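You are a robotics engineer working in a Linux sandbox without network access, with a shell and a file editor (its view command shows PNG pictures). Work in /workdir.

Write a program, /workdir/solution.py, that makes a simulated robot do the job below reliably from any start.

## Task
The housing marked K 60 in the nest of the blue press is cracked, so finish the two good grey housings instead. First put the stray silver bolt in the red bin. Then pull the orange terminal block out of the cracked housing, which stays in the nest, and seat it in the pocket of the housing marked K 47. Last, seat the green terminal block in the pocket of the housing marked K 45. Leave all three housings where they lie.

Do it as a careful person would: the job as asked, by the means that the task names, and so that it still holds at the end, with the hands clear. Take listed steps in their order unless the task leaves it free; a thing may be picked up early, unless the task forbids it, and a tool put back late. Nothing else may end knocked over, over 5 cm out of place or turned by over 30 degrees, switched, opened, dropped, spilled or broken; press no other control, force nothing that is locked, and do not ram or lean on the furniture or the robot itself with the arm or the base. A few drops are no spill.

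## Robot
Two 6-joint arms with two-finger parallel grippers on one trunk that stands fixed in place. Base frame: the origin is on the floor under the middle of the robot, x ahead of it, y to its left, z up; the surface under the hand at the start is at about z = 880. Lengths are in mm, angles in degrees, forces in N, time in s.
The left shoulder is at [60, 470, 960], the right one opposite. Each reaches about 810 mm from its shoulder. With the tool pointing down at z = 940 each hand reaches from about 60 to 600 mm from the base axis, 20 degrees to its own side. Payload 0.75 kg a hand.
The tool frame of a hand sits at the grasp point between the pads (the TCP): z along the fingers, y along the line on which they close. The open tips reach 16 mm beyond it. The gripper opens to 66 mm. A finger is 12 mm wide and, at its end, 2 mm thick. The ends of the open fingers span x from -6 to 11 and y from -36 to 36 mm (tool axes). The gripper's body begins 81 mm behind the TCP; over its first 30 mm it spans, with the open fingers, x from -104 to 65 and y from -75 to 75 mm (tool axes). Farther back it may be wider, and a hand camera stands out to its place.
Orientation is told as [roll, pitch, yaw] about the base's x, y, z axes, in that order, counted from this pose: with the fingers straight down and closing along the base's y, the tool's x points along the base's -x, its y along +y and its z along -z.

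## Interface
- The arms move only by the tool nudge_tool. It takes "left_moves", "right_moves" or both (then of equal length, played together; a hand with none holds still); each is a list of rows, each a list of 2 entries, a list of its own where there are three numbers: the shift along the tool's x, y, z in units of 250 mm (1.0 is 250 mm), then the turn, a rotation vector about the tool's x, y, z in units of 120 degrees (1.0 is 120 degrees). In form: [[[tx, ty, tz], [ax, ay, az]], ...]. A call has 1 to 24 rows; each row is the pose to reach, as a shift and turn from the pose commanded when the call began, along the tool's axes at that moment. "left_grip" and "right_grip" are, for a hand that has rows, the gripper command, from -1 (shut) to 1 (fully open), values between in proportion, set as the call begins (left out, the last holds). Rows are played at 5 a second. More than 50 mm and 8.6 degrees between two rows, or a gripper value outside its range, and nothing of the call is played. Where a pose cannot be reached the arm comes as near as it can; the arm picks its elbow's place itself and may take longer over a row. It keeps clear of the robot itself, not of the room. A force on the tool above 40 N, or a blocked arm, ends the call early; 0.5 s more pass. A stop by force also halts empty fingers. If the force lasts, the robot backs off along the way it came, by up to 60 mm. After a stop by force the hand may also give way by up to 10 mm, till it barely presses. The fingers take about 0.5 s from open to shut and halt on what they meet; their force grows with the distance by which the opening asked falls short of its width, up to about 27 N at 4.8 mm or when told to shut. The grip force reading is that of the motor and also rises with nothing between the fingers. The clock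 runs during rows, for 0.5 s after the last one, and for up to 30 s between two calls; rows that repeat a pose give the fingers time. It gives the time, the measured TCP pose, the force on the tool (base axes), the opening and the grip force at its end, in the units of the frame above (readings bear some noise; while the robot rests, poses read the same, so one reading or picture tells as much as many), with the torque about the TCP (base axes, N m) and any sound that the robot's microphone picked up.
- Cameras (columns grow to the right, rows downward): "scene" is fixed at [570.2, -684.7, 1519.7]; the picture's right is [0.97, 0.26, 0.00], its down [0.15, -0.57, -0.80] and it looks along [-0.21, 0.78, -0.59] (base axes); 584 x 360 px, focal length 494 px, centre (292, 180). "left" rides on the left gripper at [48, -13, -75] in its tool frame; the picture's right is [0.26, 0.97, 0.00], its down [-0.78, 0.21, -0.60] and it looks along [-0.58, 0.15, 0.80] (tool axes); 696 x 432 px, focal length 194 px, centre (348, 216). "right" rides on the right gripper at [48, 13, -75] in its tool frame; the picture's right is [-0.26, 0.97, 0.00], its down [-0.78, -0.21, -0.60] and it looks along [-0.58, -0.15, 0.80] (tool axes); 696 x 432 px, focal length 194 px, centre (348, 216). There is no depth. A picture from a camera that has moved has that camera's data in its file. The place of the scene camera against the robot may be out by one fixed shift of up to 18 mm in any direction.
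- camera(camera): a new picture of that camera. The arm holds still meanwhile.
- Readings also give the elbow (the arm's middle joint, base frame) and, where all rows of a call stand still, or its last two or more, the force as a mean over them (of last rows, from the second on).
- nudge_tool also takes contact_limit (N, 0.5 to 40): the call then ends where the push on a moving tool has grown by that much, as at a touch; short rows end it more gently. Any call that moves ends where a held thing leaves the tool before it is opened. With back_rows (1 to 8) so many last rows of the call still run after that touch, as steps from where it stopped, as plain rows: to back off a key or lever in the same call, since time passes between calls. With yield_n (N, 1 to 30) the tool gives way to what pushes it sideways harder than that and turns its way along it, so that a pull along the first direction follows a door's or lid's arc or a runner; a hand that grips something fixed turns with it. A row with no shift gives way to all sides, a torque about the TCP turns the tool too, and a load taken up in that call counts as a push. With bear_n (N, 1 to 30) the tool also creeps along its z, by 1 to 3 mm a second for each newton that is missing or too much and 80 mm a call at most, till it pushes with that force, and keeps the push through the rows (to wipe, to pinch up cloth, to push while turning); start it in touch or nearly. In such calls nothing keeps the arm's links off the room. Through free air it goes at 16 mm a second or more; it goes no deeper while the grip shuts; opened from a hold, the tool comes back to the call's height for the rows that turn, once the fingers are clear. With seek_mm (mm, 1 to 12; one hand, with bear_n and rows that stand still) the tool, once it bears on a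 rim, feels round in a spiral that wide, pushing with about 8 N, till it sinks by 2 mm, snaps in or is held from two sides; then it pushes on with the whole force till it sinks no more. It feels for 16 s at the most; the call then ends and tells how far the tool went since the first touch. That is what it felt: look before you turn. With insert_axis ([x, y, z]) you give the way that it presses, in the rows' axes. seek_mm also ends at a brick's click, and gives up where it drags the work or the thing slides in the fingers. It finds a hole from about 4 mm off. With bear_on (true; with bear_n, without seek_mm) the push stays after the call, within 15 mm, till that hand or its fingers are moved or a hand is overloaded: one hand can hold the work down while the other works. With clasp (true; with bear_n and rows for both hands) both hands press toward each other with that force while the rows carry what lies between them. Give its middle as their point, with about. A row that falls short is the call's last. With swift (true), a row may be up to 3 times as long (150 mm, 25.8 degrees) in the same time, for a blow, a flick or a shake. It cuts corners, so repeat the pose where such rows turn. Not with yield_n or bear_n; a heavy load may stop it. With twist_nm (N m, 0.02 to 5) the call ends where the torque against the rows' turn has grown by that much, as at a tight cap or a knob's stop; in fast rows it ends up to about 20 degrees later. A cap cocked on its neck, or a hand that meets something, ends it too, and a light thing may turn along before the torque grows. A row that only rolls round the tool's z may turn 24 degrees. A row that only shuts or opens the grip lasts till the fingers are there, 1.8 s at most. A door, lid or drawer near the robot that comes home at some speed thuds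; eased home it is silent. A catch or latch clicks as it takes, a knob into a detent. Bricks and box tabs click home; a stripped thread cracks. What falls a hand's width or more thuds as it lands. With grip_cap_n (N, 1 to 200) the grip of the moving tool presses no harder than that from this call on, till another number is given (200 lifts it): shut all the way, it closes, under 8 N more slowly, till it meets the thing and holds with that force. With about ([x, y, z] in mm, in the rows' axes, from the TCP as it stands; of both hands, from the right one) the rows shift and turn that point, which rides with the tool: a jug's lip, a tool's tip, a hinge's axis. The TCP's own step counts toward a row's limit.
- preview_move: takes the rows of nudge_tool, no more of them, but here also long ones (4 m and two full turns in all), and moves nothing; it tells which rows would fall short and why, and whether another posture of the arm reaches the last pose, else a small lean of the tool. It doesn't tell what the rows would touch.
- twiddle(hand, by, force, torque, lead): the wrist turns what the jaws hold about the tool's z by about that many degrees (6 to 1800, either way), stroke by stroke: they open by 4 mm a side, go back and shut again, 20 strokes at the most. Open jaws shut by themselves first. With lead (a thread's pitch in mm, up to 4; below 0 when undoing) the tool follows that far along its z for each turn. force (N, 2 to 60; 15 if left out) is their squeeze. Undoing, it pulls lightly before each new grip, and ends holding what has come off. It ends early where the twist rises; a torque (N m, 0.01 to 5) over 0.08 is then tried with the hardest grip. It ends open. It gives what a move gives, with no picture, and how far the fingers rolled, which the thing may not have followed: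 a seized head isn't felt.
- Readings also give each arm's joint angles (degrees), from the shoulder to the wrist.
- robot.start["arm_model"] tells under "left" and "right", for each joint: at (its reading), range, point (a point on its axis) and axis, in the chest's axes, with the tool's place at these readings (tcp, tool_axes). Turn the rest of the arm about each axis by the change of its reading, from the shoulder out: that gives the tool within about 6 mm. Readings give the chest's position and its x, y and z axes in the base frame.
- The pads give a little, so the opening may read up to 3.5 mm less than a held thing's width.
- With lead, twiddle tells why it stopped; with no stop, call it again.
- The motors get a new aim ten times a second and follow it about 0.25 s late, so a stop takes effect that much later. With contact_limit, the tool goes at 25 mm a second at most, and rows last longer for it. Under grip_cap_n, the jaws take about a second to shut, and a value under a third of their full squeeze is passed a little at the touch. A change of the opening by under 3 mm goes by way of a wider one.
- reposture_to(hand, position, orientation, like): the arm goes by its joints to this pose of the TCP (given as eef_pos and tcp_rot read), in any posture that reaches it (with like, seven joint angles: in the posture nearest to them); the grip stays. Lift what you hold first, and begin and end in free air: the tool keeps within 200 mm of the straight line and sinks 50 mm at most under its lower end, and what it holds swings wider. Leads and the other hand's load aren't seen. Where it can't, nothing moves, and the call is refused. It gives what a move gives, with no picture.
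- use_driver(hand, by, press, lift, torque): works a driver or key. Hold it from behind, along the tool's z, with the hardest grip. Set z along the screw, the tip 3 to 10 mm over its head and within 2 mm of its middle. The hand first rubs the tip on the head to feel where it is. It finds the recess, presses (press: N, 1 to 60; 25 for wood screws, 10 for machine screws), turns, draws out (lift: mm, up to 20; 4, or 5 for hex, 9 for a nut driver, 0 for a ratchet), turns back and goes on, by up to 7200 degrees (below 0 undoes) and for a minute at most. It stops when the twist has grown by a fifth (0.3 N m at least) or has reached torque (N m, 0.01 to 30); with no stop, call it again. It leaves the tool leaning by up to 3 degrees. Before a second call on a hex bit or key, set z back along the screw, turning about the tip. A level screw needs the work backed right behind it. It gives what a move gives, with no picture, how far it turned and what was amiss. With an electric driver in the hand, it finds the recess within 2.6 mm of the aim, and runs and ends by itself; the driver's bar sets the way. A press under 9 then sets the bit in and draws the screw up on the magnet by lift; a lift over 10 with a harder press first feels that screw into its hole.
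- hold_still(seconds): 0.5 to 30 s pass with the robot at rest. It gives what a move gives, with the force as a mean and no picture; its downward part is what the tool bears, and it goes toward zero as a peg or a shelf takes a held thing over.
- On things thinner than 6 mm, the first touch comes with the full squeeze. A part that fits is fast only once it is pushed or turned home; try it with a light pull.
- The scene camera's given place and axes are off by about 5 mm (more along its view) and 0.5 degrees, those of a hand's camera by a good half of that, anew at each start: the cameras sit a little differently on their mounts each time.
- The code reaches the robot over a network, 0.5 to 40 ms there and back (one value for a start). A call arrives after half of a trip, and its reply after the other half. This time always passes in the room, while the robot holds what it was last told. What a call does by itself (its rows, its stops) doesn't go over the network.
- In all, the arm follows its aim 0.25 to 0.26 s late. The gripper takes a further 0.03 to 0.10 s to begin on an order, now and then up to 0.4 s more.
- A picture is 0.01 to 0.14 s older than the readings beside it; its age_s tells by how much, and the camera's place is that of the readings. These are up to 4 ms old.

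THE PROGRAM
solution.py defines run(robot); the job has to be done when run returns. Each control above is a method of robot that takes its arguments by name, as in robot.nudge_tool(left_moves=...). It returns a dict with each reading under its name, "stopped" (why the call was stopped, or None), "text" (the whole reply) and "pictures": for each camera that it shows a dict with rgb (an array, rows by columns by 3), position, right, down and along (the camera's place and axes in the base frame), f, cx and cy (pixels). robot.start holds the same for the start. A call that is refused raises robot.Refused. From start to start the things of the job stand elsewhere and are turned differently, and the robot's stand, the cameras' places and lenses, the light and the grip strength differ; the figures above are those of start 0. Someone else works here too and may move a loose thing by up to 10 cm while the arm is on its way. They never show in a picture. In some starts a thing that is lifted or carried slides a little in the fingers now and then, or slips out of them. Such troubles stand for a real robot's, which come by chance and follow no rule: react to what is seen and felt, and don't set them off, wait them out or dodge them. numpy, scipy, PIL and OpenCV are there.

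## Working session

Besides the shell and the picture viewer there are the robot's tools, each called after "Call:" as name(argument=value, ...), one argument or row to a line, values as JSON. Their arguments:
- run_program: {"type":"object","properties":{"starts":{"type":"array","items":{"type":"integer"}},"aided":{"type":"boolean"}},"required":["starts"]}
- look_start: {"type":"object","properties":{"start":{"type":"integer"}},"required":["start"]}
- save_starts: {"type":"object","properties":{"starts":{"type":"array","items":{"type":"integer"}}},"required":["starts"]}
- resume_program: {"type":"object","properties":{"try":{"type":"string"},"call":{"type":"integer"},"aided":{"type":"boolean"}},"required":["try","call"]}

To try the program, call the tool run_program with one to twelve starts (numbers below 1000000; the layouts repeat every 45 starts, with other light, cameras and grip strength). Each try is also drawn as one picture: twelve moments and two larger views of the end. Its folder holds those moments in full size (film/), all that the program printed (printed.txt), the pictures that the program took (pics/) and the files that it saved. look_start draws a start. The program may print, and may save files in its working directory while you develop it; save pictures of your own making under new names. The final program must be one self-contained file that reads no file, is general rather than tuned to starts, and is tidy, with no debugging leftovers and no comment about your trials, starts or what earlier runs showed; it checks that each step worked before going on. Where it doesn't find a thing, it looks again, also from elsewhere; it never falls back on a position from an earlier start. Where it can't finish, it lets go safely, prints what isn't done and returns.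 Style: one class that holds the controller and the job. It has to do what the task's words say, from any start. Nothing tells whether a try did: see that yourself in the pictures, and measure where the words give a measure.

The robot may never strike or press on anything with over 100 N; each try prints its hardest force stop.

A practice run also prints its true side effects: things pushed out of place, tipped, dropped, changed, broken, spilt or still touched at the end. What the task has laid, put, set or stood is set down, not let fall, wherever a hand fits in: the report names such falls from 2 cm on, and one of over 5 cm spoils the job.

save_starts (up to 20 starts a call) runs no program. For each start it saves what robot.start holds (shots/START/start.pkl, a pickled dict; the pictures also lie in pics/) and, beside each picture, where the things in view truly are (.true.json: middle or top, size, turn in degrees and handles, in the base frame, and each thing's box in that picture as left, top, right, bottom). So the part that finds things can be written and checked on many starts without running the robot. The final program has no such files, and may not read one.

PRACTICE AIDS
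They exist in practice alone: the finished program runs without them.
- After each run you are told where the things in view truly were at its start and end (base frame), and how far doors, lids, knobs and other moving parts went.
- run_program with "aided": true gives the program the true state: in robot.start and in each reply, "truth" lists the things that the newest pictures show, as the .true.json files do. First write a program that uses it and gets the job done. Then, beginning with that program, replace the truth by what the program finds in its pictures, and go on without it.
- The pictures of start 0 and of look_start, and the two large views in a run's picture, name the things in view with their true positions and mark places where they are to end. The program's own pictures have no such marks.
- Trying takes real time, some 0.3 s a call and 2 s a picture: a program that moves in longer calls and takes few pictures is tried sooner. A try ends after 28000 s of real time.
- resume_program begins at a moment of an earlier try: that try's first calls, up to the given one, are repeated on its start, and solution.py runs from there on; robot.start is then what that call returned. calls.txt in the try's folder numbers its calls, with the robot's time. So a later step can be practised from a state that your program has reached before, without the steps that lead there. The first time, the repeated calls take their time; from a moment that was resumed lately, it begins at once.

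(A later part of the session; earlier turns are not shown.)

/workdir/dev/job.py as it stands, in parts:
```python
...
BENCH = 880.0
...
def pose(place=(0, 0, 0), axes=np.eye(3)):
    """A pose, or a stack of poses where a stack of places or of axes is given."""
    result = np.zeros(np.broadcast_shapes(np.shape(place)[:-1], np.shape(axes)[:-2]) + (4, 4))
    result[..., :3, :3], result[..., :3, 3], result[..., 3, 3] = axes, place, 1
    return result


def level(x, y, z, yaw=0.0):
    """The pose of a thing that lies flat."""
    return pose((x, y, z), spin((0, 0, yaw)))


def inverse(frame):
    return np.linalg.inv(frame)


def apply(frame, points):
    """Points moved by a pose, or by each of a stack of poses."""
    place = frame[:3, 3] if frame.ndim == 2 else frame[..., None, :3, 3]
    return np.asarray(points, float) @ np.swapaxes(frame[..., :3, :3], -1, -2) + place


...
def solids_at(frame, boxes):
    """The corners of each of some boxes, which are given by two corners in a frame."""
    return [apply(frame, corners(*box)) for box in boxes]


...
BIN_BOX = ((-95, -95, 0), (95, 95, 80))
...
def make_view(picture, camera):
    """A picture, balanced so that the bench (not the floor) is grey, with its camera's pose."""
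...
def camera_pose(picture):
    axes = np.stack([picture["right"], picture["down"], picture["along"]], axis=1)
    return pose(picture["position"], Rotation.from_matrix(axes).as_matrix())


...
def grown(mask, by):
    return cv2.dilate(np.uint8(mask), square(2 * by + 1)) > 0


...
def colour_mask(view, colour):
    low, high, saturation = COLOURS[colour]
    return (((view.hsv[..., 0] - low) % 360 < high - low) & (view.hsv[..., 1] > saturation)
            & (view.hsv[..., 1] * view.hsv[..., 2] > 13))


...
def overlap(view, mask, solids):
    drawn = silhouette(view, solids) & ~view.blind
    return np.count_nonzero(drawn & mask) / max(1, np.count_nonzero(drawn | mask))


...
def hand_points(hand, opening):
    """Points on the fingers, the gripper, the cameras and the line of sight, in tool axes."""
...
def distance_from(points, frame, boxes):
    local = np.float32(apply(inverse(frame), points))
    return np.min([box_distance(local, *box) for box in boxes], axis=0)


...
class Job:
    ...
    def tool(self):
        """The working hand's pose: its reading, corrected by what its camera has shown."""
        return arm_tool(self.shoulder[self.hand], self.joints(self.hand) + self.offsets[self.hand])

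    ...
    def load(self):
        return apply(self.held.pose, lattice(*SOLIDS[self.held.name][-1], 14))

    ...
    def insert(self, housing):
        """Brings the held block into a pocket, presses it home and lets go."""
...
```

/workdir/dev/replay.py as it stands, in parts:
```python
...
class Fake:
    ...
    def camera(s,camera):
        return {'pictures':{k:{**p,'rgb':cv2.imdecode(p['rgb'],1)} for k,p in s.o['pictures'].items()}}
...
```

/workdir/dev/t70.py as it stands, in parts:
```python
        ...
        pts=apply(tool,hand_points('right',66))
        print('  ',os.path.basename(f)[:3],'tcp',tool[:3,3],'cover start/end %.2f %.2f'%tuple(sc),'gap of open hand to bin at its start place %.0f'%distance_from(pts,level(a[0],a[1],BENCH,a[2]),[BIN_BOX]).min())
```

View /workdir/view/sheet.png

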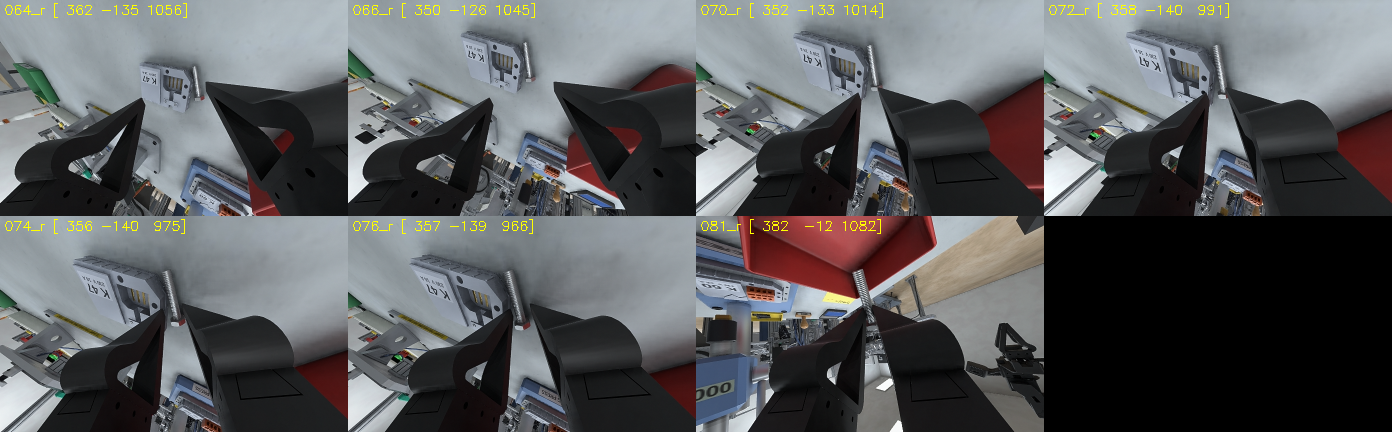

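```bash
cd /workdir; cd dev; ./sm 042_start43 | tail -22 | cut -c1-150; ./sm 042_start218603 | tail -8 | cut -c1-150
```

```text
 81 TRUE red reject bin [ 409 -66 920 -171 0]
 96 > set_down [ 59.9 -469.7 960.1] t=129
105 TRUE terminal block [ 519 -414 893 -164 0]
105 > pick orange (orange) t=148
119 > insert K 47 t=162
143 TRUE terminal block [ 421 -257 901 -91 0]
143 > slide_bin [44.7 -9.2 0. ] t=184
143 > pick bin () t=184
159 TRUE bolt [ 455 -79 892 -108 60]
162 > pick green (green) t=212
176 > insert K 45 t=229
178 XX misfit K 45: block and pocket are not both in sight
179 > insert K 45 t=236
181 XX misfit K 45: block and pocket are not both in sight
182 > insert K 45 t=239
184 XX misfit K 45: block and pocket are not both in sight
185 > set_down [ 59.9 470.3 960.1] t=243
193 TRUE terminal block [489 176 893 139 0]
195 > pick green (green) t=259
207 > insert K 45 t=271
225 TRUE terminal block [413 107 901 112 0]
226 cpu 31 
115 > pick bin () t=167
138 > pick green (green) t=204
153 > insert K 45 t=220
233 XX insert K 45: the block does not enter the pocket
234 > insert K 45 t=292
280 TRUE terminal block [371 242 901 114 0]
280 TRUE switch housing [351 258 892 114 0]
285 cpu 40 
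```

```bash
cd /workdir/dev; ./tr 042_start43 175 185 | cut -c1-170; echo; ./tr 042_start218603 152 200 | cut -c1-150 | grep -v "move" | head -75
```

```text
176 see_held_block False [ 5.4 0. 22.7 -110.5 -110.5 29.4] [0.42 44 -1]
176 > insert K 45 t=229
177 travel <403 99 978.6 y-157 t150> err [1.2 0.1 2.1] q [-58 37 64 30 78 -88]
178 see_held_block False [ 5.4 0. 22.7 -110.5 -110.5 29.4] [0.47 49 0]
178 XX misfit K 45: block and pocket are not both in sight
179 > seat green K 45 t=236
179 > insert K 45 t=236
180 travel <402 99 978.6 y-158 t150> err [1.2 0.6 1.3] q [-58 37 63 30 78 -87]
181 see_held_block False [ 5.4 0. 22.7 -110.5 -110.5 29.4] [0.47 49 0]
181 XX misfit K 45: block and pocket are not both in sight
182 > seat green K 45 t=239
182 > insert K 45 t=239
183 travel <402 99 978.3 y-158 t150> err [ 0.8 -0. 1.2] q [-59 37 63 31 78 -88]
184 see_held_block False [ 5.4 0. 22.7 -110.5 -110.5 29.4] [0.43 45 1]
184 XX misfit K 45: block and pocket are not both in sight
185 > seat green K 45 t=243
185 > set_down [ 59.9 470.3 960.1] t=243

153 see_held_block True [ -0.8 0. 21.7 -100.8 101. -41.9] [0.54 57 12]
153 > insert K 45 t=220
154 travel <389 272 972.0 y31 t135> err [-0.6 -1.6 2.6] q [-53 14 103 49 67 70]
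155 see_held_block True [ 1.1 0.5 23.4 -108. 110. -35.3] [0.48 50 7]
155 misfit K 45 130 -> [ 14.6 -39.1 57.4 -11. 2.2 3.3]
156 travel <362 241 947.9 y25 t146> err [-0.7 -1.7 0.8] q [-54 16 101 36 65 79]
157 see_held_block True [ 1.1 0.5 23.5 -107.9 110.2 -35. ] [0.64 67 8]
157 misfit K 45 -> [-1.5 1. 28.9 0.1 0.3 -0.1]
159 see_held_block True [ 1.2 0.5 23.3 -108.1 110.2 -34.9] [0.51 54 8]
159 misfit K 45 -> [-0.7 -0.3 15.9 -0. 0.2 -0.3]
161 see_held_block True [ 1.4 0.5 23. -108.3 110.2 -34.8] [0.36 34 0]
161 misfit K 45 -> [-0.3 -0.1 10.4 -0.2 0.1 -0.2]
161 depth_in K 45 -> 1.57
163 see_held_block True [ 1.4 0.5 22.9 -108.2 110.3 -34.6] [0.38 41 -5]
163 misfit K 45 -> [-1.5 -1.2 10.1 -0.5 0.2 -0.3]
163 depth_in K 45 -> 1.69
165 see_held_block True [ 1.4 0.5 23. -108.3 110.3 -34.6] [0.62 65 9]
165 misfit K 45 -> [ 0.1 0.5 17.2 0. 0.1 -0.1]
167 see_held_block True [ 1.4 0.4 23.1 -108.1 110.2 -34.5] [0.30 30 -7]
167 misfit K 45 -> [-0.3 -0.9 10.2 -0.2 0.1 -0.3]
167 depth_in K 45 -> 1.73
169 see_held_block True [ 1.3 0.4 23.2 -108.1 110.2 -34.4] [0.64 63 15]
169 misfit K 45 -> [-1.3 -1.8 9.8 -0.7 0.5 -0.5]
169 depth_in K 45 -> 1.93
171 see_held_block True [ 1.4 0.4 23.1 -108.2 110.2 -34.3] [0.68 71 14]
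171 misfit K 45 -> [ 0.6 -0.4 16.5 -0. 0.1 0.1]
173 see_held_block True [ 1.4 0.4 23. -108.3 110.1 -34.4] [0.68 65 13]
173 misfit K 45 -> [-1. -0.7 10.2 -0.3 0.2 -0.4]
173 depth_in K 45 -> 1.62
175 see_held_block True [ 1.4 0.4 22.9 -108.3 110.1 -34.3] [0.39 39 -2]
175 misfit K 45 -> [-1.4 -1. 10.1 -0.4 0.3 -0.5]
175 depth_in K 45 -> 1.69
177 see_held_block True [ 1.4 0.2 23.1 -108.2 109.7 -33.5] [0.71 75 13]
177 misfit K 45 -> [ 0.9 0.2 15.4 0.2 -0.7 -0. ]
179 see_held_block True [ 1.3 0.3 23.2 -108.3 109.6 -33.5] [0.52 55 13]
179 misfit K 45 -> [-0.7 -1. 10.3 -0.3 -0.1 -0.2]
179 depth_in K 45 -> 1.65
181 see_held_block True [ 1.5 0.2 22.9 -108.1 109.7 -33.4] [0.54 57 10]
181 misfit K 45 -> [-1.2 -2. 9.9 -0.6 0.1 -0.1]
181 depth_in K 45 -> 1.94
183 see_held_block True [ 1.5 0.3 23. -108.2 109.7 -33.3] [0.36 38 -2]
183 misfit K 45 -> [-0.4 -0.6 16.3 -0.1 0.1 0.2]
185 see_held_block True [ 1.5 0.2 23. -108.2 109.7 -33.2] [0.62 63 11]
185 misfit K 45 -> [-1.2 -1. 10.2 -0.3 0. -0. ]
185 depth_in K 45 -> 1.77
187 see_held_block True [ 1.5 0.2 22.9 -108.3 109.5 -33.4] [0.62 56 11]
187 misfit K 45 -> [-1.3 -1.3 10. -0.5 0.1 -0.2]
187 depth_in K 45 -> 1.91
189 see_held_block True [ 1.4 0.2 23. -108.3 109.6 -33.2] [0.64 67 11]
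189 misfit K 45 -> [-0.3 0.7 15.7 -0.2 0.1 0.1]
191 see_held_block True [ 1.4 0.3 23.1 -108.3 109.5 -33.2] [0.56 58 10]
191 misfit K 45 -> [-1.2 0.4 10.4 -0.3 0.3 -0. ]
191 depth_in K 45 -> 1.46
193 see_held_block True [ 1.5 0.3 22.9 -108.4 109.5 -33.2] [0.56 53 14]
193 misfit K 45 -> [-1.2 -0.3 10.3 -0.6 0.2 -0.3]
193 depth_in K 45 -> 1.50
195 see_held_block True [ 1.6 0.2 22.8 -108.2 109.6 -33.1] [0.39 42 -3]
195 misfit K 45 -> [ 0.6 -0.7 17.4 0.2 0. 0.1]
197 see_held_block True [ 1.5 0.2 22.9 -108.1 109.6 -33.1] [0.70 73 14]
197 misfit K 45 -> [-0.7 -1.3 10.3 -0.3 0. -0.6]
197 depth_in K 45 -> 1.65
199 see_held_block True [ 1.5 0.3 22.9 -108.3 109.5 -33.2] [0.64 58 12]
199 misfit K 45 -> [-1.2 -1.7 9.9 -0.5 0.2 -0.8]
199 depth_in K 45 -> 1.93
```

```bash
cd /workdir; for r in 039_start42 040_start13503 041_start238095; do cmp solution.py runs/$r/solution.py && echo same as $r; done
cat > dev/t72.py <<'E'
import sys; sys.path.insert(0,'dev')
import cv2,numpy as np,json,glob,os
from job import *
np.set_printoptions(suppress=True,precision=0)
def mount(h):
    s=1 if h=='right' else -1
    return pose((48,13*s,-75),Rotation.from_matrix(np.array([[-0.26*s,0.97,0],[-0.78,-0.21*s,-0.6],[-0.58,-0.15*s,0.8]]).T).as_matrix())
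for run,a,b in (('040_start52570',(306,-37,-168),(359,-16,-169)),('040_start91637',(387,-17,-89),(337,-25,-88)),('041_start199071',(391,-38,-74),(328,-31,-74)),('041_start238095',(468,-52,-94),(469,12,-94))):
    print(run)
    for f in sorted(glob.glob(f'runs/{run}/pics/*t.png'))[4:11]:
        h='left' if 'left' in f else 'right'
        d=json.load(open(f.replace('.png','.json'))); d['rgb']=cv2.imread(f)[...,::-1]
        v=make_view(d,camera_pose(d)); tool=v.camera@inverse(mount(h))
        v.blind=grown(cv2.GaussianBlur(v.rgb.max(axis=2),(0,0),2)<75,2)&~colour_mask(v,'red')
        sc=[overlap(v,colour_mask(v,'red'),solids_at(level(p[0],p[1],BENCH,p[2]),[BIN_BOX])) for p in (a,b)]
        pts=apply(tool,hand_points(h,66))
        print('  ',os.path.basename(f)[:5],tool[:3,3],'start/end %.2f %.2f'%tuple(sc),'gap %.0f'%distance_from(pts,level(a[0],a[1],BENCH,a[2]),[BIN_BOX]).min())
E
OMP_NUM_THREADS=1 python dev/t72.py
```

```text
same as 039_start42
same as 040_start13503
same as 041_start238095
040_start52570
   017_r [ 421. -214. 1010.] start/end 0.97 0.86 gap 76
   020_r [ 417. -212. 1009.] start/end 0.89 0.54 gap 92
   024_r [ 419. -219. 1011.] start/end 0.00 0.00 gap 94
   027_r [ 418. -176.  983.] start/end 0.77 0.98 gap 33
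   029_r [ 424. -168.  987.] start/end 0.83 0.96 gap 31
   032_r [ 416. -178.  980.] start/end 0.78 0.98 gap 35
   036_r [ 426. -162.  989.] start/end 0.79 0.91 gap 31
040_start91637
   017_r [ 421. -208. 1007.] start/end 0.96 0.81 gap 72
   020_r [ 417. -207. 1009.] start/end 0.90 0.65 gap 77
   024_r [ 421. -212. 1012.] start/end 0.00 0.00 gap 92
   027_r [ 428. -160.  982.] start/end 0.82 0.97 gap 25
   030_r [ 428. -154.  953.] start/end 0.83 0.98 gap 12
   033_r [ 429. -150.  925.] start/end 0.77 0.97 gap 2
   035_r [ 429. -149.  912.] start/end 0.73 0.95 gap -0
041_start199071
   018_r [ 420. -209. 1011.] start/end 0.83 0.98 gap 56
   020_r [ 415. -207. 1011.] start/end 0.56 0.88 gap 79
   024_r [ 422. -213. 1013.] start/end 0.00 0.05 gap 68
   027_r [ 422. -161.  982.] start/end 0.58 0.97 gap 8
   029_r [ 423. -158.  987.] start/end 0.46 0.97 gap 12
   033_r [ 424. -159.  958.] start/end 0.73 0.97 gap -1
   035_r [ 425. -159.  932.] start/end 0.74 0.97 gap -10
041_start238095
   018_r [ 418. -209. 1012.] start/end 0.87 0.56 gap 51
   020_r [ 412. -207. 1010.] start/end 0.86 0.54 gap 54
   024_r [ 419. -213. 1014.] start/end 0.91 0.06 gap 57
   030_l [ 412.   47. 1026.] start/end 0.57 0.88 gap 51
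   036_r [ 408. -170. 1013.] start/end 0.36 0.75 gap 39
   038_r [ 405. -174. 1007.] start/end 0.48 0.79 gap 30
   042_r [ 406. -168. 1016.] start/end 0.33 0.66 gap 41
```

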